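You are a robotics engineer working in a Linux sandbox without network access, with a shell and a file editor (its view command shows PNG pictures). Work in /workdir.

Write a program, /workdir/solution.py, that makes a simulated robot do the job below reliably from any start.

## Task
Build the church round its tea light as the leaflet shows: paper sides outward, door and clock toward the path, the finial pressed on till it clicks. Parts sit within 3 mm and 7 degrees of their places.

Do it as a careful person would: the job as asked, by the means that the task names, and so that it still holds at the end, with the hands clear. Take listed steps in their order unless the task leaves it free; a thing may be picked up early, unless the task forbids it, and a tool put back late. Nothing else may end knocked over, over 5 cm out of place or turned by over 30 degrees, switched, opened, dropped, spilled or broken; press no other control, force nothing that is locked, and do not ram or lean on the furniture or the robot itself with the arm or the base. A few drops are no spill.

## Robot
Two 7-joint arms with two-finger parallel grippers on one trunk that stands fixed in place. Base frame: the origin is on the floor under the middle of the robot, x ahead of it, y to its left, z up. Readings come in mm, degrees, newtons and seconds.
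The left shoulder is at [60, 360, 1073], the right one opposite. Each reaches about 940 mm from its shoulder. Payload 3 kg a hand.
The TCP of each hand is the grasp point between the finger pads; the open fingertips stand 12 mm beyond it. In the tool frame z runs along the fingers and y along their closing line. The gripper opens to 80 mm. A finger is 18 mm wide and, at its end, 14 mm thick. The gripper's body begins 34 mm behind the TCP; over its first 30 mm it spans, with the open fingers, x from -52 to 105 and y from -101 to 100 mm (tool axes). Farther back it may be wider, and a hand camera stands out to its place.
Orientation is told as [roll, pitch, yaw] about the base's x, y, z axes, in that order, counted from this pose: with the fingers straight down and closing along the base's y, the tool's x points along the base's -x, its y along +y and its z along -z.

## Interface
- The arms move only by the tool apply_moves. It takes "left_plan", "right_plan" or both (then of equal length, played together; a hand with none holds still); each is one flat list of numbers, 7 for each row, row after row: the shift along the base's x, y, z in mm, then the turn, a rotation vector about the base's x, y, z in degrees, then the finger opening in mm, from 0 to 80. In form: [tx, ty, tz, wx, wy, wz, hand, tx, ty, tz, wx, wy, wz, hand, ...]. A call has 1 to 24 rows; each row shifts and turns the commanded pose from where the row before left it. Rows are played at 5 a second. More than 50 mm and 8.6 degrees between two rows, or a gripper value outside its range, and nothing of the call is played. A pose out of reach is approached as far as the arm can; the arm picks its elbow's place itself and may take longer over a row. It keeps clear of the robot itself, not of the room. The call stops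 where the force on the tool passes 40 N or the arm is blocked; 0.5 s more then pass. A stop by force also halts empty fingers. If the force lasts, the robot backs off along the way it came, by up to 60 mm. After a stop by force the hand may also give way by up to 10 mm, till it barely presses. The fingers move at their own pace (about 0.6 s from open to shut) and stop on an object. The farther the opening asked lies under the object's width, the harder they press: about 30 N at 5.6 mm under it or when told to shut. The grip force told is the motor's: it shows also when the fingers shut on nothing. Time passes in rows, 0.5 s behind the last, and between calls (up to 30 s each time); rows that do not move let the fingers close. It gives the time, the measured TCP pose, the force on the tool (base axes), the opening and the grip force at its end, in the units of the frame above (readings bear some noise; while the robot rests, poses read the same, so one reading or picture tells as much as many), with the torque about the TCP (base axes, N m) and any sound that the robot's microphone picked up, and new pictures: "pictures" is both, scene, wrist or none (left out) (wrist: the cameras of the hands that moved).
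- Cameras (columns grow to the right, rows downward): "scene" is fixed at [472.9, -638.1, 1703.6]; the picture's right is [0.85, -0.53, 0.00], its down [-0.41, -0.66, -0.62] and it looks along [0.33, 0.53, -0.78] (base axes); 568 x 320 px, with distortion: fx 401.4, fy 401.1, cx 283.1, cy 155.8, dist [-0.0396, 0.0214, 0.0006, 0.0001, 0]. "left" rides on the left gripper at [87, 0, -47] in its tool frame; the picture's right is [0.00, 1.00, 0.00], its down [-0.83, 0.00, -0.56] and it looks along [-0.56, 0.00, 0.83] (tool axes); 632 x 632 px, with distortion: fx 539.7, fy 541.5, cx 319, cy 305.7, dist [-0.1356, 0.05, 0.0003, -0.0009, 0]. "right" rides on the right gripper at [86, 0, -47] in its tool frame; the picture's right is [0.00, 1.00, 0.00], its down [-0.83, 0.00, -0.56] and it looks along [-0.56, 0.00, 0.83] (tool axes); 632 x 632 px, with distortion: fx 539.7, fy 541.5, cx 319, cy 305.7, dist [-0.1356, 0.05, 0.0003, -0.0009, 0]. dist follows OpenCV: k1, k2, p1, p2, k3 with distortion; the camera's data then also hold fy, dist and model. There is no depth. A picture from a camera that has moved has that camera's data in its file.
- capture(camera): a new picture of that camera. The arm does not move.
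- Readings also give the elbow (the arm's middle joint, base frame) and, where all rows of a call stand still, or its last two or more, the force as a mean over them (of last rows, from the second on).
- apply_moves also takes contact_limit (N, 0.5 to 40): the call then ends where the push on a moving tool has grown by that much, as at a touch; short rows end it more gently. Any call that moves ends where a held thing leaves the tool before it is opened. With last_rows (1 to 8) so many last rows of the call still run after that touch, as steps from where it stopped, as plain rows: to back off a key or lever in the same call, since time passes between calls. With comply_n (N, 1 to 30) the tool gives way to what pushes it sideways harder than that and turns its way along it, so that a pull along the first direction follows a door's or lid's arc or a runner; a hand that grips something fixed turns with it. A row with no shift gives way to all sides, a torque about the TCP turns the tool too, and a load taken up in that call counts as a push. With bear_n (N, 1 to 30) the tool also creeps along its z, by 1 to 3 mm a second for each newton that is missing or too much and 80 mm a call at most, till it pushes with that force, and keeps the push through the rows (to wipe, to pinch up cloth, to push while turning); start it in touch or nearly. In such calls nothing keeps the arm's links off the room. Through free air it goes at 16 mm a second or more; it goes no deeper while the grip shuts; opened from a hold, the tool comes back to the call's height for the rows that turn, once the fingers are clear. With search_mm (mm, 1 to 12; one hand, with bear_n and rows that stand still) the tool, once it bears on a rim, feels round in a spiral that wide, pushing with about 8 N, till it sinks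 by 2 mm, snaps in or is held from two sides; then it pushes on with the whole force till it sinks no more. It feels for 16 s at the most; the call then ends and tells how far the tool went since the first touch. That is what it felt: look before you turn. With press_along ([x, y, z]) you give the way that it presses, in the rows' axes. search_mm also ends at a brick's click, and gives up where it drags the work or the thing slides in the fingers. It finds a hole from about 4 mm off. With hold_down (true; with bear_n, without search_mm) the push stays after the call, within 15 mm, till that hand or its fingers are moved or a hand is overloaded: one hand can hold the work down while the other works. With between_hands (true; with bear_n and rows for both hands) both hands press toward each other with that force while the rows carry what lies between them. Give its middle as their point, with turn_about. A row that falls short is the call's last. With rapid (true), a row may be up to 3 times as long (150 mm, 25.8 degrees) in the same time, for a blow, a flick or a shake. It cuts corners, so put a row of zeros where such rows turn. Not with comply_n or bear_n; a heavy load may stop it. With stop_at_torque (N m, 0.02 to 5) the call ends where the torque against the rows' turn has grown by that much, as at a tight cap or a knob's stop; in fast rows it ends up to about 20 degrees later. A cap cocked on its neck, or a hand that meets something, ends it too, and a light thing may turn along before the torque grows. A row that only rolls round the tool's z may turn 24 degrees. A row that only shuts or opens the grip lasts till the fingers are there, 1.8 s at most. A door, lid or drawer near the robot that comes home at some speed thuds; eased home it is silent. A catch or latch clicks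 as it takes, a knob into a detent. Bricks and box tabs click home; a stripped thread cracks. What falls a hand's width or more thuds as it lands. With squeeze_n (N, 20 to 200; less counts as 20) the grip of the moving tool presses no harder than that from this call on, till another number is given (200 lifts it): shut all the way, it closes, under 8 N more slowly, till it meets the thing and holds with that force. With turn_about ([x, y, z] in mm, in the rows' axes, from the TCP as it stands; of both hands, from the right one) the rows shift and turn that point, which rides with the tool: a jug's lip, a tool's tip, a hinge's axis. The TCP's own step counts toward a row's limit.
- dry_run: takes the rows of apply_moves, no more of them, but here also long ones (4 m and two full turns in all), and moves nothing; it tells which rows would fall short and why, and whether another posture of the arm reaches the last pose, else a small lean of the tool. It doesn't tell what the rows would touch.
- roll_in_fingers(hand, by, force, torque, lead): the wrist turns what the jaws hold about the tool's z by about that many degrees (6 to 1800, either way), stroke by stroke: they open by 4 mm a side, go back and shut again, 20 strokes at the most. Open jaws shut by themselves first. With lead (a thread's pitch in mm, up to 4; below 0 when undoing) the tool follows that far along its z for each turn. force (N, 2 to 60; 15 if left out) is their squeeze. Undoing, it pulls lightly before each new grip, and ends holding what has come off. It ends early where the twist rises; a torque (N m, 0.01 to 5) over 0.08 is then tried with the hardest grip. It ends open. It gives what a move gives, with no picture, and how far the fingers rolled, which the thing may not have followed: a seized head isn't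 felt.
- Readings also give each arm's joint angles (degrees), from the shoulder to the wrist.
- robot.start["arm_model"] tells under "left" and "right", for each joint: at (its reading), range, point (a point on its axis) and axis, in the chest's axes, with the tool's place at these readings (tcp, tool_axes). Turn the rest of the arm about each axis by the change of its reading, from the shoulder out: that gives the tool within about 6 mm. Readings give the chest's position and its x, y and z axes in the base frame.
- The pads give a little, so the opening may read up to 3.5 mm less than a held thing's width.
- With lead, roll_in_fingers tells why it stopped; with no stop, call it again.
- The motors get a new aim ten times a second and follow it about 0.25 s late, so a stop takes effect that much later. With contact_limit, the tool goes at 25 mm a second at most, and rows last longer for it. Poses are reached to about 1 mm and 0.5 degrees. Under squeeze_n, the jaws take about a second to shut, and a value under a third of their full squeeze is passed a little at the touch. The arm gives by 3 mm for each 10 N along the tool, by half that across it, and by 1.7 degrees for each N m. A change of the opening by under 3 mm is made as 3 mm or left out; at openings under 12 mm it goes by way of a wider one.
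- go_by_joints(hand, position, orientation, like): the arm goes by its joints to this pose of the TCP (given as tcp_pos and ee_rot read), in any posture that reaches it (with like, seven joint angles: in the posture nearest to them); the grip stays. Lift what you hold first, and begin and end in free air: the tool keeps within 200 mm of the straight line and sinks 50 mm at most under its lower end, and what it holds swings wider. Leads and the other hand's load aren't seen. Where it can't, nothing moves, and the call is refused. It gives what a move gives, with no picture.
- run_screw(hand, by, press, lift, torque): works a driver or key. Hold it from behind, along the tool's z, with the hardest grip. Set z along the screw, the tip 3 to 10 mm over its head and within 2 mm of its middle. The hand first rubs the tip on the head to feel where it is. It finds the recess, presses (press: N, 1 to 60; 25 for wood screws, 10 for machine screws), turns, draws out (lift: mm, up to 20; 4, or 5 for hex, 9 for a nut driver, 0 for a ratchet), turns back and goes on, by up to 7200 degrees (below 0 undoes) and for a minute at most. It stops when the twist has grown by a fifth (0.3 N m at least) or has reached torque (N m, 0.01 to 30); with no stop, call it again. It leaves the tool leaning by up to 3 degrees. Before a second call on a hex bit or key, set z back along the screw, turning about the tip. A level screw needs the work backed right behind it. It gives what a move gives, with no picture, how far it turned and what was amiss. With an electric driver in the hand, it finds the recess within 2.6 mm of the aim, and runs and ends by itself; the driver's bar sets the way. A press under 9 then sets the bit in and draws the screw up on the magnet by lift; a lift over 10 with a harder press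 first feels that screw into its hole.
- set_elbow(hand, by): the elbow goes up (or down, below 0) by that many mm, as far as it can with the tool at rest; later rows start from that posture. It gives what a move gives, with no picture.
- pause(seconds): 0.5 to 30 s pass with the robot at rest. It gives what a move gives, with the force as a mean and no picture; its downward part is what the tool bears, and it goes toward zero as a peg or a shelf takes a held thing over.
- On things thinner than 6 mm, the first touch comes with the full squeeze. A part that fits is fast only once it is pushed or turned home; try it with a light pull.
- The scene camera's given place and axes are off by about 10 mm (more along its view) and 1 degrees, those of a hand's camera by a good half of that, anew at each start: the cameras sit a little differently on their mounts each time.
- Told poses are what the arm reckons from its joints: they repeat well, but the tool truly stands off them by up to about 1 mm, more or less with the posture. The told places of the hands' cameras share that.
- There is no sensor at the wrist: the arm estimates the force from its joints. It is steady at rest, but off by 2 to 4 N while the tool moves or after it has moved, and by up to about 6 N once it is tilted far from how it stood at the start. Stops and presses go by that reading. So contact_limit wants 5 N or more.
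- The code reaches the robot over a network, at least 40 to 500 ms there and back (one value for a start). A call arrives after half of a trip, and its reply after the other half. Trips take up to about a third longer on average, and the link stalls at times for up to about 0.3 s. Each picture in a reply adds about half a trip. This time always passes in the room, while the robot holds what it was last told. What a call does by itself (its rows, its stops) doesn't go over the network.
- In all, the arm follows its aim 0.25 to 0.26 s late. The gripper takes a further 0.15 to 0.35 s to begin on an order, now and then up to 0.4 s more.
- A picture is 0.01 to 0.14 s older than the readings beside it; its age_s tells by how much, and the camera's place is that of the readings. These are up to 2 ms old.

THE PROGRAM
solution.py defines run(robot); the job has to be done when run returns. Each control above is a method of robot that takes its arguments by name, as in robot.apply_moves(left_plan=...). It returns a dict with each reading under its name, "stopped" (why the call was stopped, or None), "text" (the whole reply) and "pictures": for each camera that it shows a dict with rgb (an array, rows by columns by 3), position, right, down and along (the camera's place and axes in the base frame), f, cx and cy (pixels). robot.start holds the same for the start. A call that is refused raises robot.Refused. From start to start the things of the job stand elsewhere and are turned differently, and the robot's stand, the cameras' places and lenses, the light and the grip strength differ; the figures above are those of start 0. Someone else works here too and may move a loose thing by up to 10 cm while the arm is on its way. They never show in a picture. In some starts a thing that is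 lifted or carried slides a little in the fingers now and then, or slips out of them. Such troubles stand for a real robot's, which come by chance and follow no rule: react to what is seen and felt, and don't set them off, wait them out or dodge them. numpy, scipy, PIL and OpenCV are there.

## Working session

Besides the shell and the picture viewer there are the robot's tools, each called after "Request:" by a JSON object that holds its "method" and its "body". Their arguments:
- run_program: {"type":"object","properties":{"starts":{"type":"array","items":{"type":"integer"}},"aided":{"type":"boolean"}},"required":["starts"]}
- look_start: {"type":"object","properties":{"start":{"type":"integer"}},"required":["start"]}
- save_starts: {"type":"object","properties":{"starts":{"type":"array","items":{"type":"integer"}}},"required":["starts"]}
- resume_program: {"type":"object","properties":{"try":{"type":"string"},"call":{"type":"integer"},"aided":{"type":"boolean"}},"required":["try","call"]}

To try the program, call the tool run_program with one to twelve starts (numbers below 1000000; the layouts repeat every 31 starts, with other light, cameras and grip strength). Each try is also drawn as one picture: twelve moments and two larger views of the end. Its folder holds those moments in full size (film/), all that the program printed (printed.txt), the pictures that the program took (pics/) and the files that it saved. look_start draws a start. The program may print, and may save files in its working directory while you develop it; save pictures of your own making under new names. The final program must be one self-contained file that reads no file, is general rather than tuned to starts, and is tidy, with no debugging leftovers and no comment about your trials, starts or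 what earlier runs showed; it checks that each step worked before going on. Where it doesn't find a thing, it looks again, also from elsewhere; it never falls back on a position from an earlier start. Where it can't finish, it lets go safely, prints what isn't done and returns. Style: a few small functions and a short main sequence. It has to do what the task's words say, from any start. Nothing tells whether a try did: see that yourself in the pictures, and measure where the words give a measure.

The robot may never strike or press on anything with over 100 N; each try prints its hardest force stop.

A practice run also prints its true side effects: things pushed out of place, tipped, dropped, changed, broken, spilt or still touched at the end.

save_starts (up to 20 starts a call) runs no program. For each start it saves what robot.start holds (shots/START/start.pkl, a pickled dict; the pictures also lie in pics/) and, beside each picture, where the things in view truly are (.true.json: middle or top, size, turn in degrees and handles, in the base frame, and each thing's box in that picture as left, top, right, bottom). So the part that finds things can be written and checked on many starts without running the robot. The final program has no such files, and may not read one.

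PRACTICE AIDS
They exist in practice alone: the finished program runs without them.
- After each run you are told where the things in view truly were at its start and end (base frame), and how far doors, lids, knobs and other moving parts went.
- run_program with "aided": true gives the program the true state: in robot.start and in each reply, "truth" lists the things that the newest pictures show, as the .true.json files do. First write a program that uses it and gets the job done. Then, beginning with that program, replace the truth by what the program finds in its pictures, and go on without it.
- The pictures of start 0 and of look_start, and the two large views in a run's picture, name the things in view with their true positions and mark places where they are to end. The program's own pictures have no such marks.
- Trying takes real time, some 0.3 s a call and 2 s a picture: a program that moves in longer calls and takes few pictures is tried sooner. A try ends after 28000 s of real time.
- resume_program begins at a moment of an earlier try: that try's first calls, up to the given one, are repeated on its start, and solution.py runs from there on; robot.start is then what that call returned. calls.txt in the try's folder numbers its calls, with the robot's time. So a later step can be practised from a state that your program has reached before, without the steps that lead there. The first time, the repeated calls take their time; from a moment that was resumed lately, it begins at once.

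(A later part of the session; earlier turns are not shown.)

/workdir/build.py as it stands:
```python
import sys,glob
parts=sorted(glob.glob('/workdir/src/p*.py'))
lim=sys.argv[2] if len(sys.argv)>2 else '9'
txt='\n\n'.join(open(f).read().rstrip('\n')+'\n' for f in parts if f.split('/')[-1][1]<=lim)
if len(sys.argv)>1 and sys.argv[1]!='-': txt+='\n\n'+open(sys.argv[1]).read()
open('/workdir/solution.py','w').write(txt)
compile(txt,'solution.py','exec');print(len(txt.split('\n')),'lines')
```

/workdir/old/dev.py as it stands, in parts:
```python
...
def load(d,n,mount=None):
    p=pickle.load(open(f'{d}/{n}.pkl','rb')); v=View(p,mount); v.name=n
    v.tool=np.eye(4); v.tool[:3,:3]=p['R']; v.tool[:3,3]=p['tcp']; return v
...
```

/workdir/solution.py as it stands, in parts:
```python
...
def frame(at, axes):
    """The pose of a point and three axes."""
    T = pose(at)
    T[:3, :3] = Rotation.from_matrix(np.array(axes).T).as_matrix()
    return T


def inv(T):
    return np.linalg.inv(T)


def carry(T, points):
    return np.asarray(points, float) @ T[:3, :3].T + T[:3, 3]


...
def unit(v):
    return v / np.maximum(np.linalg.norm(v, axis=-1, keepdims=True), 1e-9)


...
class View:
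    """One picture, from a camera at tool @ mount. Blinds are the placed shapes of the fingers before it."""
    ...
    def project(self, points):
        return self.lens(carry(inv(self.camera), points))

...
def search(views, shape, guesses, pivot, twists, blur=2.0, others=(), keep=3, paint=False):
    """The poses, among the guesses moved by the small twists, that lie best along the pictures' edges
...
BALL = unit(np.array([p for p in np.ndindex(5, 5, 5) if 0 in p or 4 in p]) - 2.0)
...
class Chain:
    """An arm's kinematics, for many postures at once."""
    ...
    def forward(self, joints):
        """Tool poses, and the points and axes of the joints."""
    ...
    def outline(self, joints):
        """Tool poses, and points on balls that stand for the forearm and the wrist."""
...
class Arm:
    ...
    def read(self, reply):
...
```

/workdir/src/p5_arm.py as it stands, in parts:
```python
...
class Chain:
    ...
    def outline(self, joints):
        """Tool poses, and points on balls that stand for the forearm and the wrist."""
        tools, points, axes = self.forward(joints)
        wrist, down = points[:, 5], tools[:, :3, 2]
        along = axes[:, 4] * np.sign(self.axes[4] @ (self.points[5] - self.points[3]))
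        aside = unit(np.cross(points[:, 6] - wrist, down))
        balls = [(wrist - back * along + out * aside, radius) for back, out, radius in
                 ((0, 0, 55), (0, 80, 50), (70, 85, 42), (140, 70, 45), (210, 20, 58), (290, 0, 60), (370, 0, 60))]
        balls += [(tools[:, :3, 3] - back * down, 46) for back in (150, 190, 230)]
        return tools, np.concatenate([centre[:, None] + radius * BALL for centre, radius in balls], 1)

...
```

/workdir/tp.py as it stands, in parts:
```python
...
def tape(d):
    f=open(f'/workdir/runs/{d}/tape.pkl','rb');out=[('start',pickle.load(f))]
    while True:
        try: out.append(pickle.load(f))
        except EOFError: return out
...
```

```bash
cd /workdir && cat x_log.py x_inj.py x_rec.py sm.py lg.sh nv.py; ls runs/030_start6 runs/030_start6/film; grep -n "note(\|keep(" src/*.py | wc -l
```

```text
import sys,pickle,time,traceback
sys.stdout=open('log.txt','w',buffering=1)
np.set_printoptions(precision=1,suppress=True,linewidth=200)
NOTES=[];KEPT=[];LAST={}
def keep(when,arm,view,bench,thing=None):
    thing=thing or arm.load
    KEPT.append(dict(when=when,name=thing.name,n=len(NOTES),pic=dict(rgb=view.rgb,f=view.focal[0],fy=view.focal[1],cx=view.centre[0],cy=view.centre[1],dist=view.dist),vtool=view.tool,mount=view.mount.copy(),
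        tool=arm.tool,hold=arm.hold,opening=arm.opening,arm=arm.name,truth=LAST.get('truth'),things=[(t.name,None if t.T is None else t.T.copy()) for t in bench.things]))
    if when in('hover','shown'):
        T=arm.tool@arm.hold;sh=arm.load.shape;m=carry(T,sh.middle)
        c=[t for t in LAST.get('truth',[]) if 'size' in t and abs(t['size'][2]-np.ptp(sh.corners[:,2]))<1.5]
        if c:
            t=min(c,key=lambda t:np.linalg.norm(t['centre']-m))
            if abs(t['centre']-m).max()>2.2 or abs(t['tilt']-lean(T))>1.6: print('  SLID',np.round(t['centre']-m,1),'tilt',t['tilt'],round(lean(T)))
    if when=='placed':
        sh=thing.shape;m=carry(thing.T,sh.middle);c=[t for t in LAST.get('truth',[]) if 'size' in t and abs(t['size'][2]-np.ptp(sh.corners[:,2]))<1.5]
        if c:
            t=min(c,key=lambda t:np.linalg.norm(t['centre']-m))
            if abs(t['centre']-m).max()>2.5 or t['tilt']>2: print('  OFF',np.round(t['centre']-m,1),'tilt',t['tilt'])
class Logged:
    def __init__(s,r): s.r=r;s.start=r.start;s.Refused=r.Refused;s.f=open('moves.txt','w',buffering=1);s.n=0;s.seen={};s.t=open('tape.pkl','wb');pickle.dump(dict(r.start),s.t)
    def __getattr__(s,k):
        def call(**a):
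            try: r=getattr(s.r,k)(**a)
            except s.Refused: pickle.dump((k,None),s.t);raise
            pickle.dump((k,dict(r)),s.t);s.t.flush();s.n+=1;h=a.get('hand') or a.get('camera') or ('left' if 'left_plan' in a else 'right');LAST['n']=s.n
            print(s.n,k[:5],h,r.get('t'),r.get(h+'_tcp_pos'),r.get(h+'_ee_rot'),r.get(h+'_joint angles'),r.get(h+'_opening'),r.get(h+'_contact_force'),r.get('heard',''),(r['stopped'] or '')[:90],file=s.f)
            if r.get('heard'): print('  HEARD',r['heard'],s.n)
            if 'out of reach' in r['text']: print('  REACH',s.n)
            if r.get('pictures') and r.get('truth'):
                LAST['truth']=r['truth']
                print('   truth',[(t['name'],t['centre'],t['yaw'],t['tilt']) for t in r['truth'] if 'size' in t and 'tilt' in t],file=s.f)
                for t in r['truth']:
                    if 'size' not in t or 'centre' not in t or t['name'] in('window wall','snowy tree','leaflet'): continue
                    c=np.array(t['centre']);o=s.seen.get(t['name']);inhand=any(np.linalg.norm(c-r[g+'_tcp_pos'])<70 and r[g+'_grip_force']>8 for g in('left','right'))
                    if o is not None and not inhand and np.linalg.norm(o-c)>7: print('  MOVED',t['name'],o,c,'tilt',t.get('tilt'),'call',s.n)
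                    s.seen[t['name']]=None if inhand else c
            return r
        return call
def fmt(b): return b if isinstance(b,(str,bool)) else np.round(b,1) if np.ndim(b) else round(float(b),2)
def note(kind,name,views=(),shape=None,T=None,others=(),**k):
    if kind in('plan','replan','TROUBLE'): print(kind,name,LAST.get('n'),*[fmt(b) for b in k.values()])
    elif kind not in('base','cal','tips','seek','identify','painted') or (k.get('share',1)<.6 and kind!='base'): print(' ',len(NOTES) if views else '',kind,*[fmt(b) for b in k.values()],name if kind=='seek' else '')
    for v in views if T is not None else ():
        px=v.edges(shape,T,others)[1]
        im=cv2.resize(np.ascontiguousarray(v.rgb[:,:,::-1]),None,fx=1.5,fy=1.5,interpolation=cv2.INTER_CUBIC)
        for p in px: cv2.circle(im,tuple(np.round(((p+.5)*1.5-.5)*16).astype(int)),14,(255,0,255),-1,cv2.LINE_AA,4)
        cv2.imwrite(f'n{len(NOTES):03d}_{kind}_{name.replace(" ","_")}.jpg',im[::-1,::-1]);NOTES.append(0)
plain_run=run
def run(robot):
    t0=time.process_time()
    try: plain_run(Logged(robot))
    except Exception: print('CRASH',traceback.format_exc()[-700:])
    print('cpu',round(time.process_time()-t0))
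    pickle.dump(KEPT,open('kept.pkl','wb'))
# drop injector: lets go of the load after a given path length
class Dropper(Logged):
    def __init__(s,r):
        super().__init__(r);s.left=None;s.pos={h:np.array(r.start[h+'_tcp_pos']) for h in('left','right')};s.rot={h:r.start[h+'_ee_rot'] for h in s.pos};s.hand=None;s.gripv=0
    def got(s,r):
        for h in s.pos: s.pos[h]=np.array(r[h+'_tcp_pos']);s.rot[h]=r[h+'_ee_rot']
        s.last=r
        if 'left the tool' in str(r['stopped']): s.left=None
        return r
    def drop(s,h,rows):
        rows=np.array(rows,float).reshape(-1,7);cum=np.cumsum(np.linalg.norm(rows[:,:3],axis=1));i=int(np.searchsorted(cum,s.left))
        i0=max(0,i-1);rows=rows[:i+2];rows[i0:,6]=min(80,s.last[h+'_opening']+7);s.left=None
        for k in range(0,len(rows),24): r=Logged.__getattr__(s,'apply_moves')(**{h+'_plan':rows[k:k+24].ravel().tolist()})
        r=dict(r);r['stopped']='the held thing left the tool';print('  INJECT at',r[h+'_tcp_pos']);return s.got(r)
    def apply_moves(s,**a):
        h='left' if 'left_plan' in a else 'right'
        if s.left is not None and h==s.hand:
            d=np.linalg.norm(np.reshape(a[h+'_plan'],(-1,7))[:,:3],axis=1).sum()
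            if d>=s.left: return s.drop(h,a[h+'_plan'])
            s.left-=d
        return s.got(Logged.__getattr__(s,'apply_moves')(**a))
    def go_by_joints(s,**a):
        h=a['hand']
        if s.left is not None and h==s.hand:
            A=pose(s.pos[h],*s.rot[h]);B=pose(a['position'],*a['orientation']);d=gap(A,B)[0]
            if d>=s.left:
                w=untwist(B@inv(A))[3:];n=int(max(d/22,np.linalg.norm(w)/7))+1
                return s.drop(h,[[*(B-A)[:3,3]/n,*w/n,0]]*n)
            s.left-=d
        return s.got(Logged.__getattr__(s,'go_by_joints')(**a))
DROPS={}
plain_go=Arm.go
def armed_go(arm,T,pace=15.0,**o):
    if arm.load and pace==10 and DROPS.get(arm.load.name) and arm.robot.left is None:
        arm.robot.left,arm.robot.hand=DROPS[arm.load.name].pop(0),arm.name;print('  WILL DROP',arm.load.name,round(arm.robot.left))
    return plain_go(arm,T,pace,**o)
Arm.go=armed_go
plain_let_go=let_go
def let_go(arm):
    arm.robot.left=None;plain_let_go(arm)
def seed_of(robot): return int(abs(np.asarray(robot.start['pictures']['scene']['rgb'],float).sum()))%100000
def run(robot):
    rng=np.random.default_rng(seed_of(robot));t0=time.process_time()
    for names in (['first tree','second tree'],['spire','spire','clock block','belfry','roof','finial'],):
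        DROPS[names[rng.integers(len(names))]]=[rng.uniform(120,300)]
    try: plain_run(Dropper(robot))
    except Exception: print('CRASH',traceback.format_exc()[-700:])
    print('cpu',round(time.process_time()-t0))
    pickle.dump(KEPT,open('kept.pkl','wb'))
import sys,glob,re
# short summary of logs: only the unusual lines
for d in sorted(glob.glob(f'/workdir/runs/{sys.argv[1]}*')):
    if len(sys.argv)>2 and d.split('start')[-1] not in sys.argv[2:]: continue
    out=d.split('/')[-1]+':';cur='';said=None
    for l in open(d+'/log.txt'):
        l=re.sub(r' +',' ',l.rstrip()).replace('[ ','[').replace(' ]',']').replace(' window','')
        w=l.split()
        if not w: continue
        if w[0].isdigit() and w[1] in('closer','rummage'): w=w[1:]
        if w[0]=='plan':
            cur=' '.join(w[1:-5])+'@'+w[-5]+w[-4]+w[-2]
            if w[-1]=='True' or float(w[-2])>55: out+=f'\n  {cur}'+' via'*(w[-1]=='True');said=cur
            continue
        odd=w[0] in('TROUBLE','replan','SLID','OFF','MOVED','REACH','CRASH','Not','rim','refused','seek','File','INJECT','closer','rummage') or (w[0]=='HEARD' and w[1]!='snap') or 'Error' in l
        if w[0]=='cpu': out+=' cpu'+w[1]
        if w[0]=='HEARD' and w[1]=='snap': out+=' snap'
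        if odd:
            if said!=cur: out+='\n  '+cur;said=cur
            if w[0]=='INJECT': l='INJ'
            if w[0]=='TROUBLE': l='!'+re.sub(r'^TROUBLE [a-z ]*','',l)
            out+=' |'+l.strip()[:100 if w[0]!='Not' else 300].replace('tilt ','t')
    print(out)
for d in "$@"; do echo "== $d"; sed 's/  */ /g; s/\[ /[/g; s/ \]/]/g' runs/$d/log.txt | grep -v "^ mount" | sed 's/ grip / g/; s/ measure / m/; s/ window//; s/ False//; s/ True/!/; s/ hold / h/; s/ down / d/; s/ mouth / u/; s/^plan //; s/\b0\.\([0-9]\)/.\1/g; s/\.0\b//g' | cut -c1-200 | awk '/^ /{printf "%s|",$0;next}{printf "\n%s|",$0}'; echo; done
import sys,glob,cv2,numpy as np
d=sys.argv[1];size=int(sys.argv[2]);ims=[]
for n in sys.argv[3:]:
    f=sorted(glob.glob(f'runs/{d}/n{int(n):02d}_*')+glob.glob(f'runs/{d}/n{int(n):03d}_*'))[0];im=cv2.resize(cv2.imread(f),(size,size),interpolation=cv2.INTER_AREA)
    cv2.putText(im,f.split('/')[-1][:-4],(5,size-8),0,.6,(0,255,255),2);ims.append(im)
c=2 if len(ims) in(2,4) else min(3,len(ims))
while len(ims)%c: ims.append(ims[0]*0)
cv2.imwrite('my/a.png',np.vstack([np.hstack(ims[i:i+c]) for i in range(0,len(ims),c)]))
runs/030_start6:
calls.txt
film
film.png
kept.pkl
log.txt
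moves.txt
n000_base_base.jpg
n001_cal_base.jpg
n002_cal_base.jpg
n003_cal_base.jpg
n004_cal_base.jpg
n005_tips_tips.jpg
n006_tips_tips.jpg
n007_tips_tips.jpg
n008_tips_tips.jpg
n009_cal_base.jpg
n010_cal_base.jpg
n011_cal_base.jpg
n012_cal_base.jpg
n013_tips_tips.jpg
n014_tips_tips.jpg
n015_tips_tips.jpg
n016_tips_tips.jpg
n017_measure_tea_light.jpg
n018_hold_tea_light.jpg
n019_measure_base.jpg
n020_measure_tea_light.jpg
n021_measure_wall_holder.jpg
n022_hold_first_window_wall.jpg
n023_measure_base.jpg
n024_measure_first_window_wall.jpg
n025_measure_wall_holder.jpg
n026_hold_second_window_wall.jpg
n027_measure_base.jpg
n028_measure_second_window_wall.jpg
n029_measure_wall_holder.jpg
n030_hold_blue_window_gable.jpg
n031_measure_base.jpg
n032_measure_blue_window_gable.jpg
n033_measure_wall_holder.jpg
n034_hold_red_door_gable.jpg
n035_measure_base.jpg
n036_measure_red_door_gable.jpg
n037_measure_roof.jpg
n038_rummage_roof.jpg
n039_closer_roof.jpg
n040_measure_roof.jpg
n041_hold_roof.jpg
n042_measure_base.jpg
n043_measure_roof.jpg
n044_measure_roof.jpg
n045_measure_roof.jpg
n046_measure_clock_block.jpg
n047_hold_clock_block.jpg
n048_measure_roof.jpg
n049_measure_clock_block.jpg
n050_measure_belfry.jpg
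n051_hold_belfry.jpg
n052_measure_clock_block.jpg
n053_measure_belfry.jpg
n054_measure_spire.jpg
n055_hold_spire.jpg
n056_measure_belfry.jpg
n057_measure_spire.jpg
n058_measure_finial.jpg
n059_hold_finial.jpg
n060_measure_spire.jpg
n061_measure_finial.jpg
n062_tree_first_tree.jpg
n063_tree_first_tree.jpg
n064_measure_base.jpg
n065_measure_first_tree.jpg
n066_tree_second_tree.jpg
n067_tree_second_tree.jpg
n068_rummage_second_tree.jpg
n069_closer_second_tree.jpg
n070_tree_second_tree.jpg
n071_tree_second_tree.jpg
n072_measure_base.jpg
n073_measure_second_tree.jpg
pics
printed.txt
solution.py
tape.pkl

runs/030_start6/film:
00_0s.png
01_42s.png
02_77s.png
03_122s.png
04_174s.png
05_243s.png
06_336s.png
07_469s.png
08_661s.png
09_773s.png
10_906s.png
11_1047s.png
26
```

```bash
cd /workdir && sed -n 520,600p runs/030_start6/calls.txt | cut -c1-260; tail -60 runs/030_start6/printed.txt | cut -c1-220
```

```text
520 824.5 s go_by_joints
521 825.5 s apply_moves
522 826.8 s apply_moves
523 828.8 s go_by_joints
524 830.6 s go_by_joints
525 831.6 s go_by_joints
526 833.8 s apply_moves
527 834.8 s apply_moves
528 836.9 s apply_moves
529 839.1 s apply_moves
530 840.0 s apply_moves
531 841.7 s apply_moves
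532 843.6 s apply_moves
533 845.3 s apply_moves
534 846.9 s apply_moves
535 848.0 s apply_moves
536 849.2 s apply_moves
537 850.7 s apply_moves
538 852.5 s go_by_joints
539 854.1 s go_by_joints
540 854.9 s go_by_joints
541 855.8 s apply_moves
542 856.9 s apply_moves
543 859.3 s go_by_joints
544 861.4 s go_by_joints
545 862.1 s go_by_joints
546 863.1 s apply_moves
547 864.2 s apply_moves
548 866.7 s go_by_joints
549 867.5 s apply_moves
550 868.8 s apply_moves
551 869.9 s apply_moves
552 872.4 s go_by_joints
553 874.5 s go_by_joints
554 876.5 s go_by_joints
555 877.3 s go_by_joints
556 878.2 s apply_moves
557 879.4 s apply_moves
558 881.8 s go_by_joints
559 883.8 s go_by_joints
560 884.6 s go_by_joints
561 885.5 s apply_moves
562 886.7 s apply_moves
563 889.2 s go_by_joints
564 890.0 s apply_moves
565 891.3 s apply_moves
566 892.4 s apply_moves
567 895.2 s go_by_joints
568 897.9 s go_by_joints
569 899.9 s go_by_joints
570 901.9 s go_by_joints
571 902.9 s apply_moves
572 904.0 s apply_moves
573 906.3 s go_by_joints
574 908.4 s go_by_joints
575 909.2 s go_by_joints
576 910.1 s apply_moves
577 911.2 s apply_moves
578 913.8 s go_by_joints
579 914.5 s apply_moves
580 915.7 s apply_moves
581 916.8 s apply_moves
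582 919.2 s go_by_joints
583 921.4 s go_by_joints
584 923.5 s go_by_joints
585 924.3 s go_by_joints
586 925.4 s apply_moves
587 926.5 s apply_moves
588 928.9 s go_by_joints
589 931.0 s go_by_joints
590 931.7 s go_by_joints
591 932.7 s apply_moves
592 933.8 s apply_moves
593 936.4 s go_by_joints
594 937.1 s go_by_joints
595 938.1 s apply_moves
596 951.9 s apply_moves
597 954.3 s go_by_joints
598 956.4 s go_by_joints
599 957.2 s go_by_joints
600 958.1 s apply_moves
```

```bash
cd /workdir && grep -v truth runs/030_start6/moves.txt | sed -n '530,566p' | cut -c1-250; tail -32 runs/030_start6/log.txt | cut -c1-200
```

```text
530 apply left 840.0 [852.2, 235.2, 957.6] [0.1, -35.3, -15.8] [7.3, 39.8, 2.4, 90.6, 10.0, 14.7, -15.9] 52.1 [-0.5, 0.2, -0.3]  
531 apply left 841.7 [851.9, 235.1, 957.4] [0.1, -35.3, -15.8] [7.4, 39.8, 2.3, 90.7, 10.0, 14.7, -15.9] 34.9 [-0.4, 0.5, -0.5]  
532 apply left 843.6 [851.7, 234.9, 1022.6] [0.1, -35.3, -15.8] [8.0, 34.3, 1.2, 89.6, 9.0, 21.2, -14.3] 34.9 [0.5, -0.8, -1.0]  
533 apply left 845.3 [851.7, 234.8, 1092.5] [0.3, -34.9, -15.8] [8.6, 30.0, 0.2, 85.7, 7.5, 29.7, -12.4] 34.9 [-1.2, -2.1, -0.7]  
534 apply left 846.9 [851.5, 234.6, 1143.1] [0.3, -35.0, -15.8] [8.7, 28.1, -0.2, 81.3, 6.8, 36.0, -11.4] 42.0 [-0.5, -1.8, -0.2] thud 
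535 apply left 848.0 [851.6, 234.4, 1143.0] [0.3, -35.0, -15.8] [8.7, 28.1, -0.2, 81.3, 6.7, 36.0, -11.4] 51.9 [-0.6, -1.8, -0.3]  
536 apply left 849.2 [851.6, 234.5, 1172.5] [0.3, -35.0, -15.8] [8.8, 27.5, -0.3, 78.0, 6.3, 39.9, -10.8] 51.9 [-1.2, -0.6, -1.0]  
537 apply left 850.7 [851.5, 234.5, 1172.9] [0.3, -35.0, -15.8] [8.8, 27.5, -0.3, 77.9, 6.3, 40.0, -10.8] 79.8 [-1.1, -0.7, -0.8]  
538 go_by left 852.5 [810.7, 334.9, 1128.0] [2.9, -25.2, -37.8] [-2.3, 23.8, 2.4, 84.5, 15.5, 50.8, -45.1] 79.8 [-0.7, 0.1, 0.1]  
539 go_by left 854.1 [753.0, 408.2, 1098.9] [-0.1, -25.1, -60.0] [-14.4, 20.4, 6.2, 90.8, 24.2, 61.7, -79.1] 79.8 [-0.9, -0.7, 0.2]  
540 go_by left 854.9 [753.4, 408.4, 1098.9] [-0.1, -25.0, -59.9] [-14.4, 20.5, 6.1, 90.7, 24.1, 61.8, -78.9] 79.8 [-1.5, -0.5, -0.4]  
541 apply left 855.8 [753.4, 408.4, 1099.0] [-0.1, -25.0, -59.9] [-14.4, 20.5, 6.1, 90.7, 24.1, 61.8, -78.9] 79.8 [-1.5, -0.5, -0.4]  
542 apply left 856.9 [753.4, 408.4, 1099.0] [-0.1, -25.0, -59.9] [-14.4, 20.5, 6.1, 90.7, 24.1, 61.8, -78.9] 79.8 [-1.6, -0.5, -0.3]  
543 go_by left 859.3 [766.4, 296.0, 1131.5] [-10.9, -7.9, -21.7] [0.3, 26.5, 2.1, 74.3, 12.3, 75.8, -23.0] 79.8 [0.4, 0.0, -0.5]  
544 go_by left 861.4 [752.0, 196.1, 1168.3] [0.0, -0.1, 20.0] [13.8, 32.1, -0.8, 58.5, 0.4, 89.4, 33.1] 79.8 [0.8, -0.6, -1.5]  
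545 go_by left 862.1 [751.9, 196.2, 1168.2] [0.0, 0.0, 19.8] [13.8, 32.2, -0.8, 58.4, 0.4, 89.4, 33.0] 79.8 [0.8, -0.5, -1.8]  
546 apply left 863.1 [751.9, 196.2, 1168.2] [0.0, 0.0, 19.8] [13.8, 32.2, -0.8, 58.5, 0.4, 89.4, 33.0] 79.8 [0.9, -0.5, -1.8]  
547 apply left 864.2 [751.9, 196.2, 1168.2] [0.0, 0.0, 19.8] [13.8, 32.2, -0.8, 58.5, 0.4, 89.4, 33.0] 79.8 [0.9, -0.5, -1.7]  
548 go_by left 866.7 [754.1, 61.7, 1120.5] [-1.0, -23.6, 59.7] [31.4, 40.8, -3.9, 54.1, -21.2, 83.7, 90.1] 79.8 [-0.6, 0.6, -0.3]  stopped (left hand): the arm was blocked (forearm on something outside); the commanded pos
549 apply left 867.5 [754.3, 61.7, 1120.6] [-1.0, -23.6, 59.7] [31.4, 40.8, -3.9, 54.1, -21.2, 83.7, 90.0] 79.8 [-0.3, 0.5, -0.5]  
550 apply left 868.8 [753.9, 62.4, 1147.9] [-0.8, -23.6, 59.5] [31.5, 42.8, -4.1, 46.7, -20.7, 88.9, 87.9] 79.8 [0.0, -0.8, -1.0]  
551 apply left 869.9 [753.9, 62.3, 1147.8] [-0.8, -23.6, 59.5] [31.5, 42.8, -4.1, 46.7, -20.8, 88.9, 88.0] 79.8 [-0.2, -0.9, -1.0]  
552 go_by left 872.4 [778.4, 176.0, 1120.2] [3.6, -6.1, 15.4] [15.1, 35.4, 1.4, 61.1, -7.2, 80.2, 32.8] 79.8 [0.6, -0.7, -0.8]  
553 go_by left 874.5 [777.5, 291.2, 1107.3] [-7.2, -8.4, -23.8] [0.8, 28.0, 3.2, 75.7, 8.7, 71.1, -23.3] 79.8 [-0.7, 1.4, -0.6]  
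554 go_by left 876.5 [753.8, 408.7, 1099.2] [0.3, -25.1, -60.3] [-13.9, 20.3, 5.5, 90.9, 24.5, 61.6, -79.6] 79.8 [-0.5, -1.4, -0.3]  
555 go_by left 877.3 [753.7, 408.7, 1099.2] [0.2, -25.1, -60.2] [-13.9, 20.4, 5.5, 90.8, 24.4, 61.6, -79.4] 79.8 [-0.5, -1.5, -0.2]  
556 apply left 878.2 [753.7, 408.7, 1099.2] [0.2, -25.1, -60.2] [-13.9, 20.4, 5.5, 90.8, 24.4, 61.6, -79.4] 79.8 [-0.6, -1.5, -0.2]  
557 apply left 879.4 [753.7, 408.7, 1099.2] [0.2, -25.1, -60.2] [-13.9, 20.3, 5.5, 90.8, 24.4, 61.6, -79.4] 79.8 [-0.5, -1.3, -0.2]  
558 go_by left 881.8 [766.3, 295.8, 1132.1] [-10.9, -8.0, -21.9] [0.7, 26.4, 1.6, 74.4, 12.7, 75.8, -23.4] 79.8 [0.2, 0.2, -1.2]  
559 go_by left 883.8 [752.5, 196.6, 1167.4] [0.1, 0.0, 20.0] [14.3, 32.4, -1.6, 58.2, 0.8, 89.5, 33.0] 79.8 [0.0, 0.0, 0.4]  
560 go_by left 884.6 [752.5, 196.8, 1167.5] [0.0, 0.0, 19.9] [14.3, 32.3, -1.6, 58.2, 0.9, 89.5, 32.8] 79.8 [0.1, 0.0, 0.2]  
561 apply left 885.5 [752.5, 196.8, 1167.5] [0.0, 0.0, 19.9] [14.3, 32.3, -1.6, 58.2, 0.9, 89.5, 32.8] 79.8 [0.2, 0.0, 0.4]  
562 apply left 886.7 [752.5, 196.8, 1167.5] [0.0, 0.0, 19.9] [14.3, 32.3, -1.6, 58.2, 0.9, 89.5, 32.8] 79.8 [0.2, 0.0, 0.2]  
563 go_by left 889.2 [753.8, 60.7, 1121.2] [-1.9, -24.1, 60.2] [31.8, 40.1, -4.2, 55.4, -21.5, 82.7, 90.9] 79.8 [-0.3, 0.2, -2.0]  stopped (left hand): the arm was blocked (forearm on something outside); the commanded pos
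564 apply left 890.0 [753.7, 60.7, 1121.5] [-1.9, -24.1, 60.2] [31.8, 40.0, -4.2, 55.4, -21.5, 82.6, 90.9] 79.8 [-0.3, 0.1, -1.5]  
565 apply left 891.3 [753.2, 61.1, 1147.6] [-1.4, -24.1, 60.0] [31.9, 41.9, -4.4, 48.5, -21.1, 87.7, 88.8] 79.8 [0.3, 0.0, -1.8]  
566 apply left 892.4 [753.2, 61.1, 1147.6] [-1.4, -24.1, 60.0] [31.9, 41.9, -4.4, 48.5, -21.1, 87.7, 88.8] 79.8 [0.3, -0.1, -1.8]  
  61 measure 0.81 0.43 [0.3 0.5] 
plan first tree 469 l 0.47 35.0 False
  62 tree 0.57 [1.7 0.3] 
   grip 34.4 
  64 measure 0.88 0.0 [0.8 0. ] 
   mouth 7.0 0.9 
   down 0.27 3.7 False 
  65 measure 0.72 0.51 [0.2 0.1] 
plan second tree 514 l 0.58 35.0 False
  66 tree 0.61 [1.2 0.2] 
   grip 34.9 
  WILL DROP second tree 164
  HEARD thud 534
  INJECT at [851.5, 234.6, 1143.1]
TROUBLE second tree 534 it slipped out of the fingers
TROUBLE second tree 548 the left arm met something
TROUBLE second tree 563 the left arm met something
  HEARD thud, thud 578
TROUBLE second tree 578 the left arm met something
  MOVED belfry [ 627.  -32. 1132.] [ 627. -110.  959.] tilt 138 call 586
  MOVED spire [ 627.  -32. 1179.] [ 666. -145.  945.] tilt 112 call 586
  MOVED finial [ 627.  -32. 1218.] [ 672. -181.  930.] tilt 112 call 586
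  68 rummage 0.68 
  69 closer 0.7 0.0 [854.4 234.7 909. ] 
plan second tree 606 l 0.57 35.0 False
  70 tree 0.62 [1.4 0.4] 
   grip 34.9 
  72 measure 0.97 0.19 [0.6 0.1] 
   mouth 7.0 0.8 
   down -0.9 0.0 True 
  73 measure 0.62 0.66 [0.1 0.2] 
cpu 157
```

View /workdir/runs/030_start6/film.png

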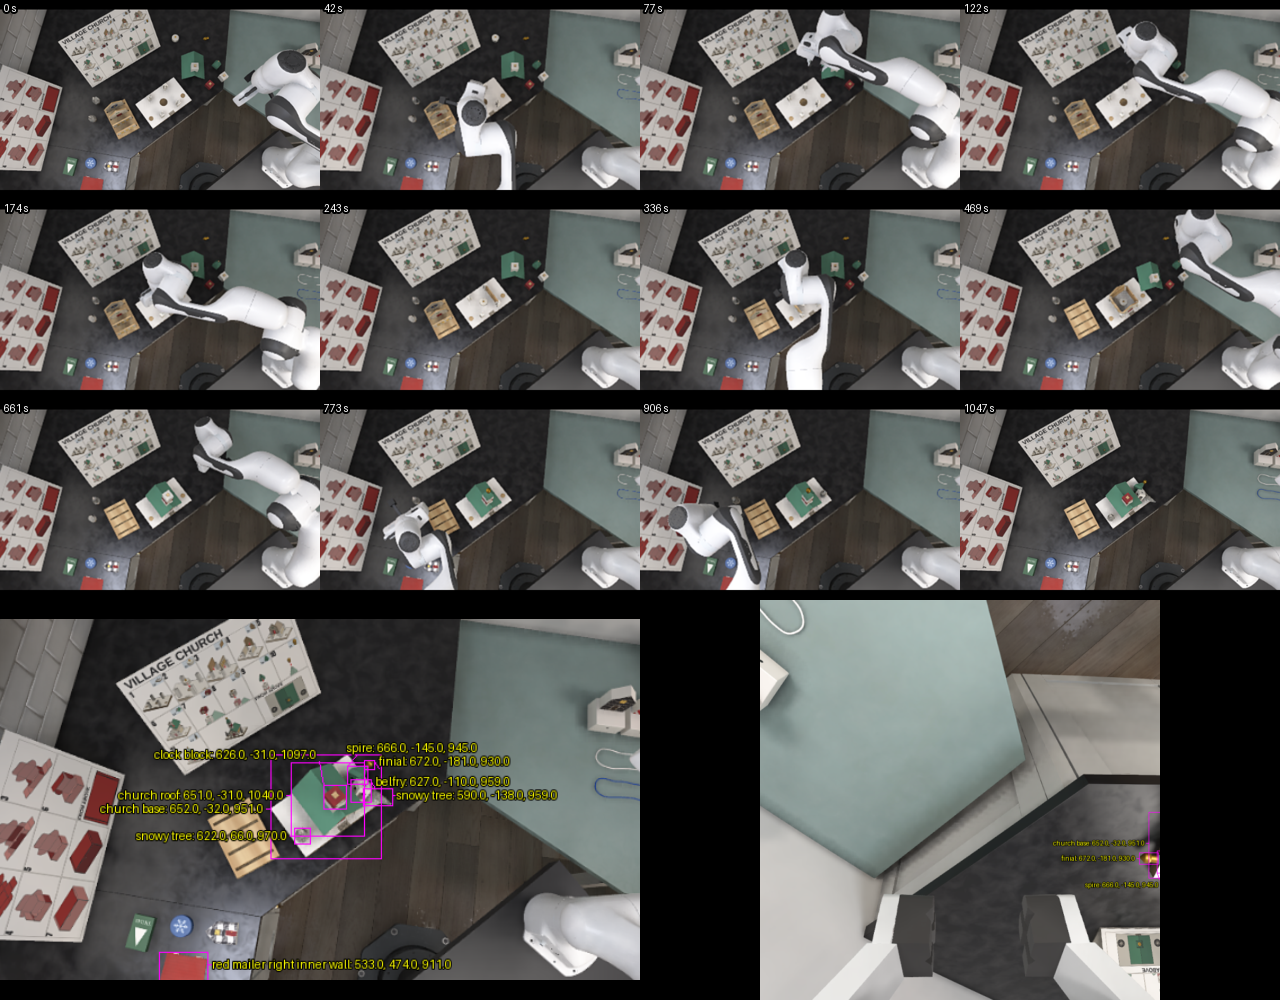

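```bash
cd /workdir && python3 build.py x_log.py >/dev/null; cat > /tmp/a.py <<'E'
import pickle,numpy as np,re
src=open('/workdir/solution.py').read().split('import sys,pickle')[0]
exec(src)
np.set_printoptions(precision=1,suppress=True,linewidth=200)
st=pickle.load(open('/workdir/runs/030_start6/tape.pkl','rb'))
print(st['arm_model']['left'])
ch=Chain(st['arm_model']['left'],frame(st['chest position'],st['chest axes']))
for q in ([31.4, 40.8, -3.9, 54.1, -21.2, 83.7, 90.1],[31.8, 40.1, -4.2, 55.4, -21.5, 82.7, 90.9]):
    q=np.array([q]);tools,points,axes=ch.forward(q);print(tools[0][:3,3]);print(points[0]);print(axes[0])
    wrist,down=points[0,5],tools[0,:3,2];along=axes[0,4]*np.sign(ch.axes[4]@(ch.points[5]-ch.points[3]));aside=unit(np.cross(points[0,6]-wrist,down))
    print('along',along,'aside',aside)
    for top in ([627,-32,1233],[627,-32,1220],[627,-32,1200]):
        d=np.array(top)-wrist;print('back',-d@along,'aside',d@aside,'third',d@np.cross(along,aside))
    pts=ch.outline(q)[1][0];dd=np.linalg.norm(pts-[627,-32,1230],axis=1);print(dd.min(),pts[dd.argmin()],dd.argmin()//len(BALL))
E
python3 /tmp/a.py; grep -n "^548\|^563\|^578" runs/030_start6/moves.txt
```

```text
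{'at': [-28.95, -25.27, -1.02, 130.65, -0.45, 74.61, -29.72], 'range': [[-164.0, 164.0], [-99.0, 99.0], [-164.0, 164.0], [6.0, 174.0], [-164.0, 164.0], [-33.0, 179.0], [-209.0, 119.0]], 'point': [[60.0, 360.0, 0.0], [60.0, 360.0, 0.0], [-58.0, 294.7, 285.8], [6.5, 332.1, 321.0], [346.6, 527.2, 298.6], [346.6, 527.2, 298.6], [423.1, 570.9, 191.6]], 'axis': [[0.0, 0.0, -1.0], [-0.484, 0.8751, 0.0], [0.3735, 0.2066, -0.9043], [-0.498, 0.8671, -0.0076], [-0.8371, -0.4784, 0.2654], [-0.4962, 0.8682, 0.0], [0.0, 0.0, 1.0]], 'slides': [False, False, False, False, False, False, False], 'tcp': [423.1, 570.9, 91.6], 'tool_axes': [[-1.0, -0.0004, 0.0], [-0.0004, 1.0, 0.0], [0.0, 0.0, -1.0]]}
[ 754.9   62.  1120. ]
[[  60.2  360.1 1073. ]
 [  60.2  360.1 1073. ]
 [ 236.5  252.5 1312.2]
 [ 292.6  224.8 1258.5]
 [ 634.    37.3 1308.2]
 [ 634.    37.3 1308.2]
 [ 733.    28.3 1211.6]]
[[ 0.   0.  -1. ]
 [ 0.5  0.9  0. ]
 [-0.6  0.3 -0.8]
 [ 0.5  0.9  0. ]
 [-0.9  0.5  0.1]
 [ 0.5  0.8  0.4]
 [-0.2 -0.3  0.9]]
along [ 0.9 -0.5 -0.1] aside [0.5 0.8 0.4]
back -32.84771813690115 aside -88.1663355262934 third -40.5690960403678
back -33.94386658806755 aside -93.385426309951 third -52.424784530966
back -35.630248820631245 aside -101.41479674634732 third -70.66430528573245
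50.15341508815363 [ 634.    -1.6 1269.3] 0
[ 754.    60.5 1120.4]
[[  60.2  360.1 1073. ]
 [  60.2  360.1 1073. ]
 [ 233.2  252.8 1314.7]
 [ 289.9  224.8 1261.7]
 [ 631.3   36.2 1307.4]
 [ 631.3   36.2 1307.4]
 [ 731.1   26.7 1211.7]]
[[ 0.   0.  -1. ]
 [ 0.5  0.8  0. ]
 [-0.5  0.3 -0.8]
 [ 0.5  0.9  0. ]
 [-0.9  0.5  0.1]
 [ 0.5  0.8  0.4]
 [-0.2 -0.3  0.9]]
along [ 0.9 -0.5 -0.1] aside [0.5 0.8 0.4]
back -35.48834471008143 aside -85.92742212999407 third -39.64251906056003
back -36.717489107039526 aside -91.23659270298273 third -51.44503610774889
back -38.608480486975054 aside -99.40454743065759 third -69.60275464188558
48.63818561298966 [ 631.3   -2.7 1268.6] 0
605:548 go_by left 866.7 [754.1, 61.7, 1120.5] [-1.0, -23.6, 59.7] [31.4, 40.8, -3.9, 54.1, -21.2, 83.7, 90.1] 79.8 [-0.6, 0.6, -0.3]  stopped (left hand): the arm was blocked (forearm on something outside); the commanded pos
622:563 go_by left 889.2 [753.8, 60.7, 1121.2] [-1.9, -24.1, 60.2] [31.8, 40.1, -4.2, 55.4, -21.5, 82.7, 90.9] 79.8 [-0.3, 0.2, -2.0]  stopped (left hand): the arm was blocked (forearm on something outside); the commanded pos
639:578 go_by left 913.8 [753.3, 62.1, 1125.4] [-1.5, -24.1, 59.8] [32.3, 40.3, -5.3, 54.6, -20.7, 83.3, 89.8] 79.8 [-0.4, 1.1, 5.6] thud, thud stopped (left hand): the arm was blocked (forearm on something outside); the commanded pos
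```

```bash
cd /workdir && cat > /tmp/a.py <<'E'
import pickle,numpy as np,re,glob,sys
src=open('/workdir/solution.py').read().split('import sys,pickle')[0]
exec(src)
np.set_printoptions(precision=1,suppress=True,linewidth=200)
d=sys.argv[1]
f=open(f'/workdir/runs/{d}/tape.pkl','rb');st=pickle.load(f);R=[]
while 1:
    try:k,r=pickle.load(f)
    except EOFError:break
    if r: R.append({k:r[k] for k in r if 'joint' in k or k=='t'})
print(st['arm_model']['right']['range'],st['arm_model']['right']['axis'])
ch={h:Chain(st['arm_model'][h],frame(st['chest position'],st['chest axes'])) for h in('left','right')}
p=st['pictures']['scene'];print(p['rgb'].shape,p['position'])
v=View(p,np.eye(4),frame(p['position'],[p[k] for k in('right','down','along')]),[])
ims=[]
for fn in sorted(glob.glob(f'/workdir/runs/{d}/film/*'))[1:]:
    if fn.split('/')[-1][:2] not in sys.argv[2:]: continue
    t=float(re.search(r'_(\d+)s',fn).group(1));r=min(R,key=lambda r:abs(r['t']-t));im=cv2.imread(fn);s=im.shape[1]/p['rgb'].shape[1]
    k=640/im.shape[1];im=cv2.resize(im,None,fx=k,fy=k);s*=k
    for h in ch:
        pts=ch[h].outline(np.array([r[h+'_joint angles']]))[1][0]
        for b in pts.reshape(-1,len(BALL),3):
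            if carry(inv(v.camera),b)[:,2].min()>50: cv2.polylines(im,[cv2.convexHull(np.int32(v.project(b)*s))],True,(255,0,255),1)
    ims.append(im)
cv2.imwrite('/workdir/my/a.png',np.vstack([np.hstack(ims[i:i+2]) for i in range(0,len(ims),2)]))
E
python3 /tmp/a.py 030_start6 01 03 04 06 08 10
```

```text
[[-164.0, 164.0], [-99.0, 99.0], [-164.0, 164.0], [6.0, 174.0], [-164.0, 164.0], [-33.0, 179.0], [-209.0, 119.0]] [[0.0, 0.0, 1.0], [-0.0837, 0.9965, 0.0], [-0.5083, -0.0427, 0.8601], [-0.1573, 0.9866, -0.044], [0.9844, 0.1531, -0.0864], [-0.1536, 0.9881, 0.0014], [-0.0009, 0.0012, -1.0]]
(320, 568, 3) [ 447.2  132.9 2095.1]
```

View /workdir/my/a.png

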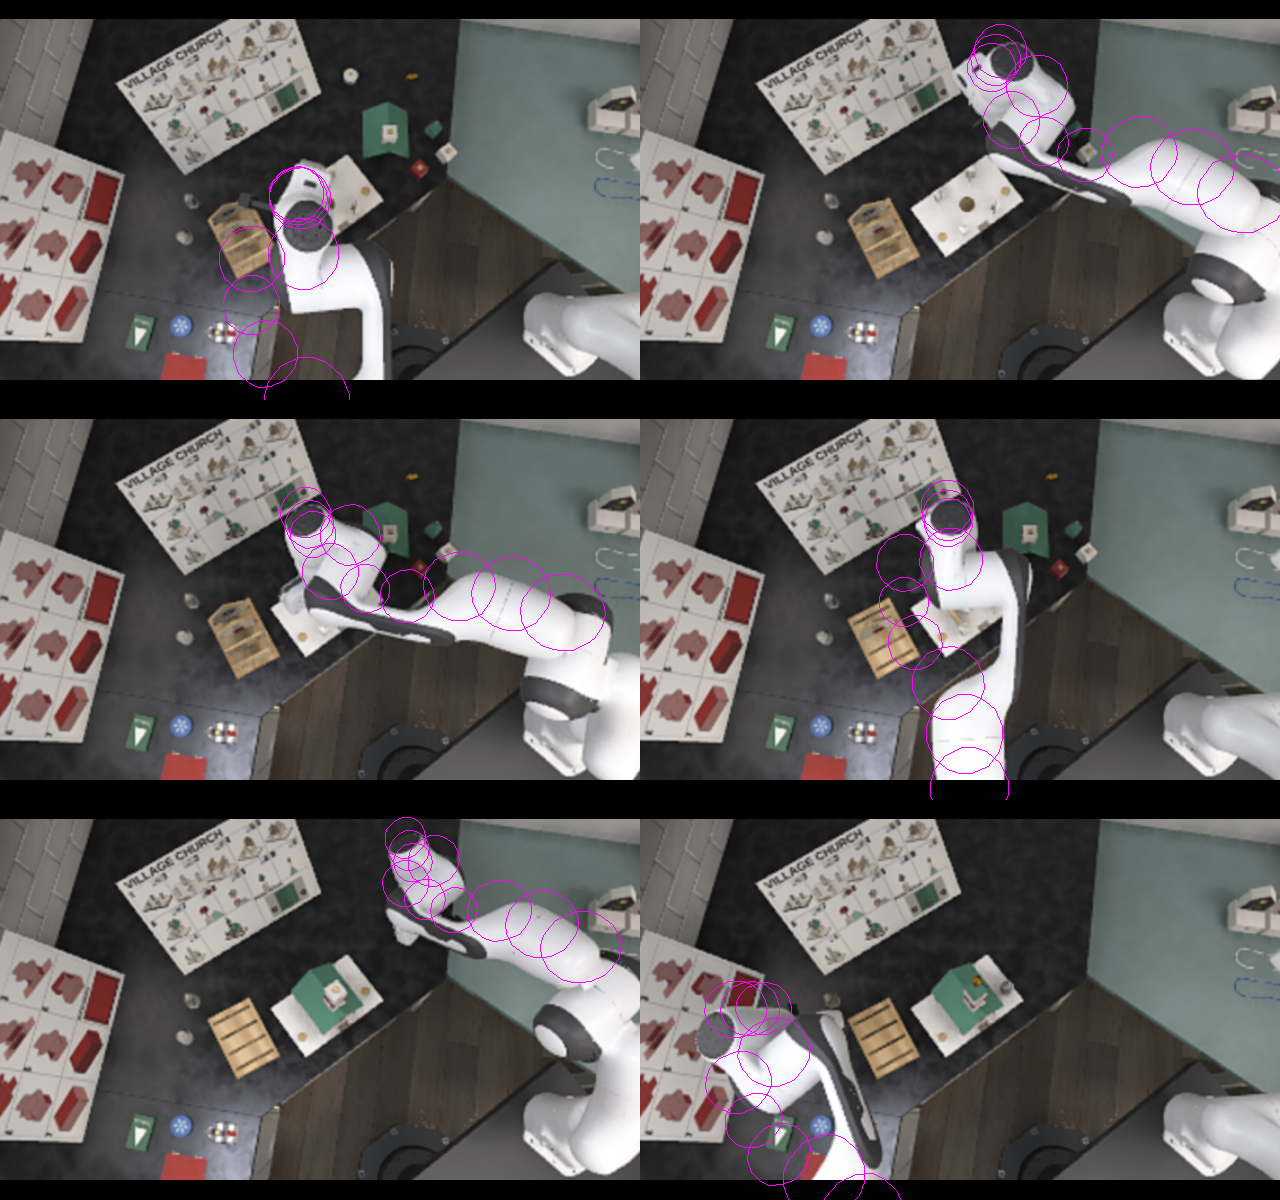

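```bash
cd /workdir && python3 - <<'E'
p='src/p5_arm.py';s=open(p).read()
s=s.replace("""        aside = unit(np.cross(points[:, 6] - wrist, down))
        balls = [(wrist - back * along + out * aside, radius) for back, out, radius in
                 ((0, 0, 55), (0, 80, 50), (70, 85, 42), (140, 70, 45), (210, 20, 58), (290, 0, 60), (370, 0, 60))]
        balls += [(tools[:, :3, 3] - back * down, 46) for back in (150, 190, 230)]
""","""        inward = unit(np.cross(points[:, 6] - wrist, down)) * np.sign(self.axes[0, 2])
        balls = [(wrist - back * along + aside * inward, radius) for back, aside, radius in FOREARM]
        balls += [(tools[:, :3, 3] - back * down, 46) for back in (150, 190, 230, 260)]
""")
s=s.replace(""" - 2.0)

""",""" - 2.0)
FOREARM = ((0, 0, 55), (0, 40, 55), (0, 80, 53), (55, 90, 42), (105, 85, 42), (155, 60, 48), (210, 20, 58),
           (265, 0, 60), (320, 0, 60), (375, 0, 60))

""",1)
open(p,'w').write(s)
E
python3 build.py x_log.py; sed -i 's/np.int32(v.project(b)\*s)/np.int32(v.project(b)*s+[0,20])/' /tmp/a.py; cp /tmp/a.py ov.py; python3 ov.py 030_start6 01 03 04 06 08 10
```

```text
1856 lines
[[-164.0, 164.0], [-99.0, 99.0], [-164.0, 164.0], [6.0, 174.0], [-164.0, 164.0], [-33.0, 179.0], [-209.0, 119.0]] [[0.0, 0.0, 1.0], [-0.0837, 0.9965, 0.0], [-0.5083, -0.0427, 0.8601], [-0.1573, 0.9866, -0.044], [0.9844, 0.1531, -0.0864], [-0.1536, 0.9881, 0.0014], [-0.0009, 0.0012, -1.0]]
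(320, 568, 3) [ 447.2  132.9 2095.1]
```

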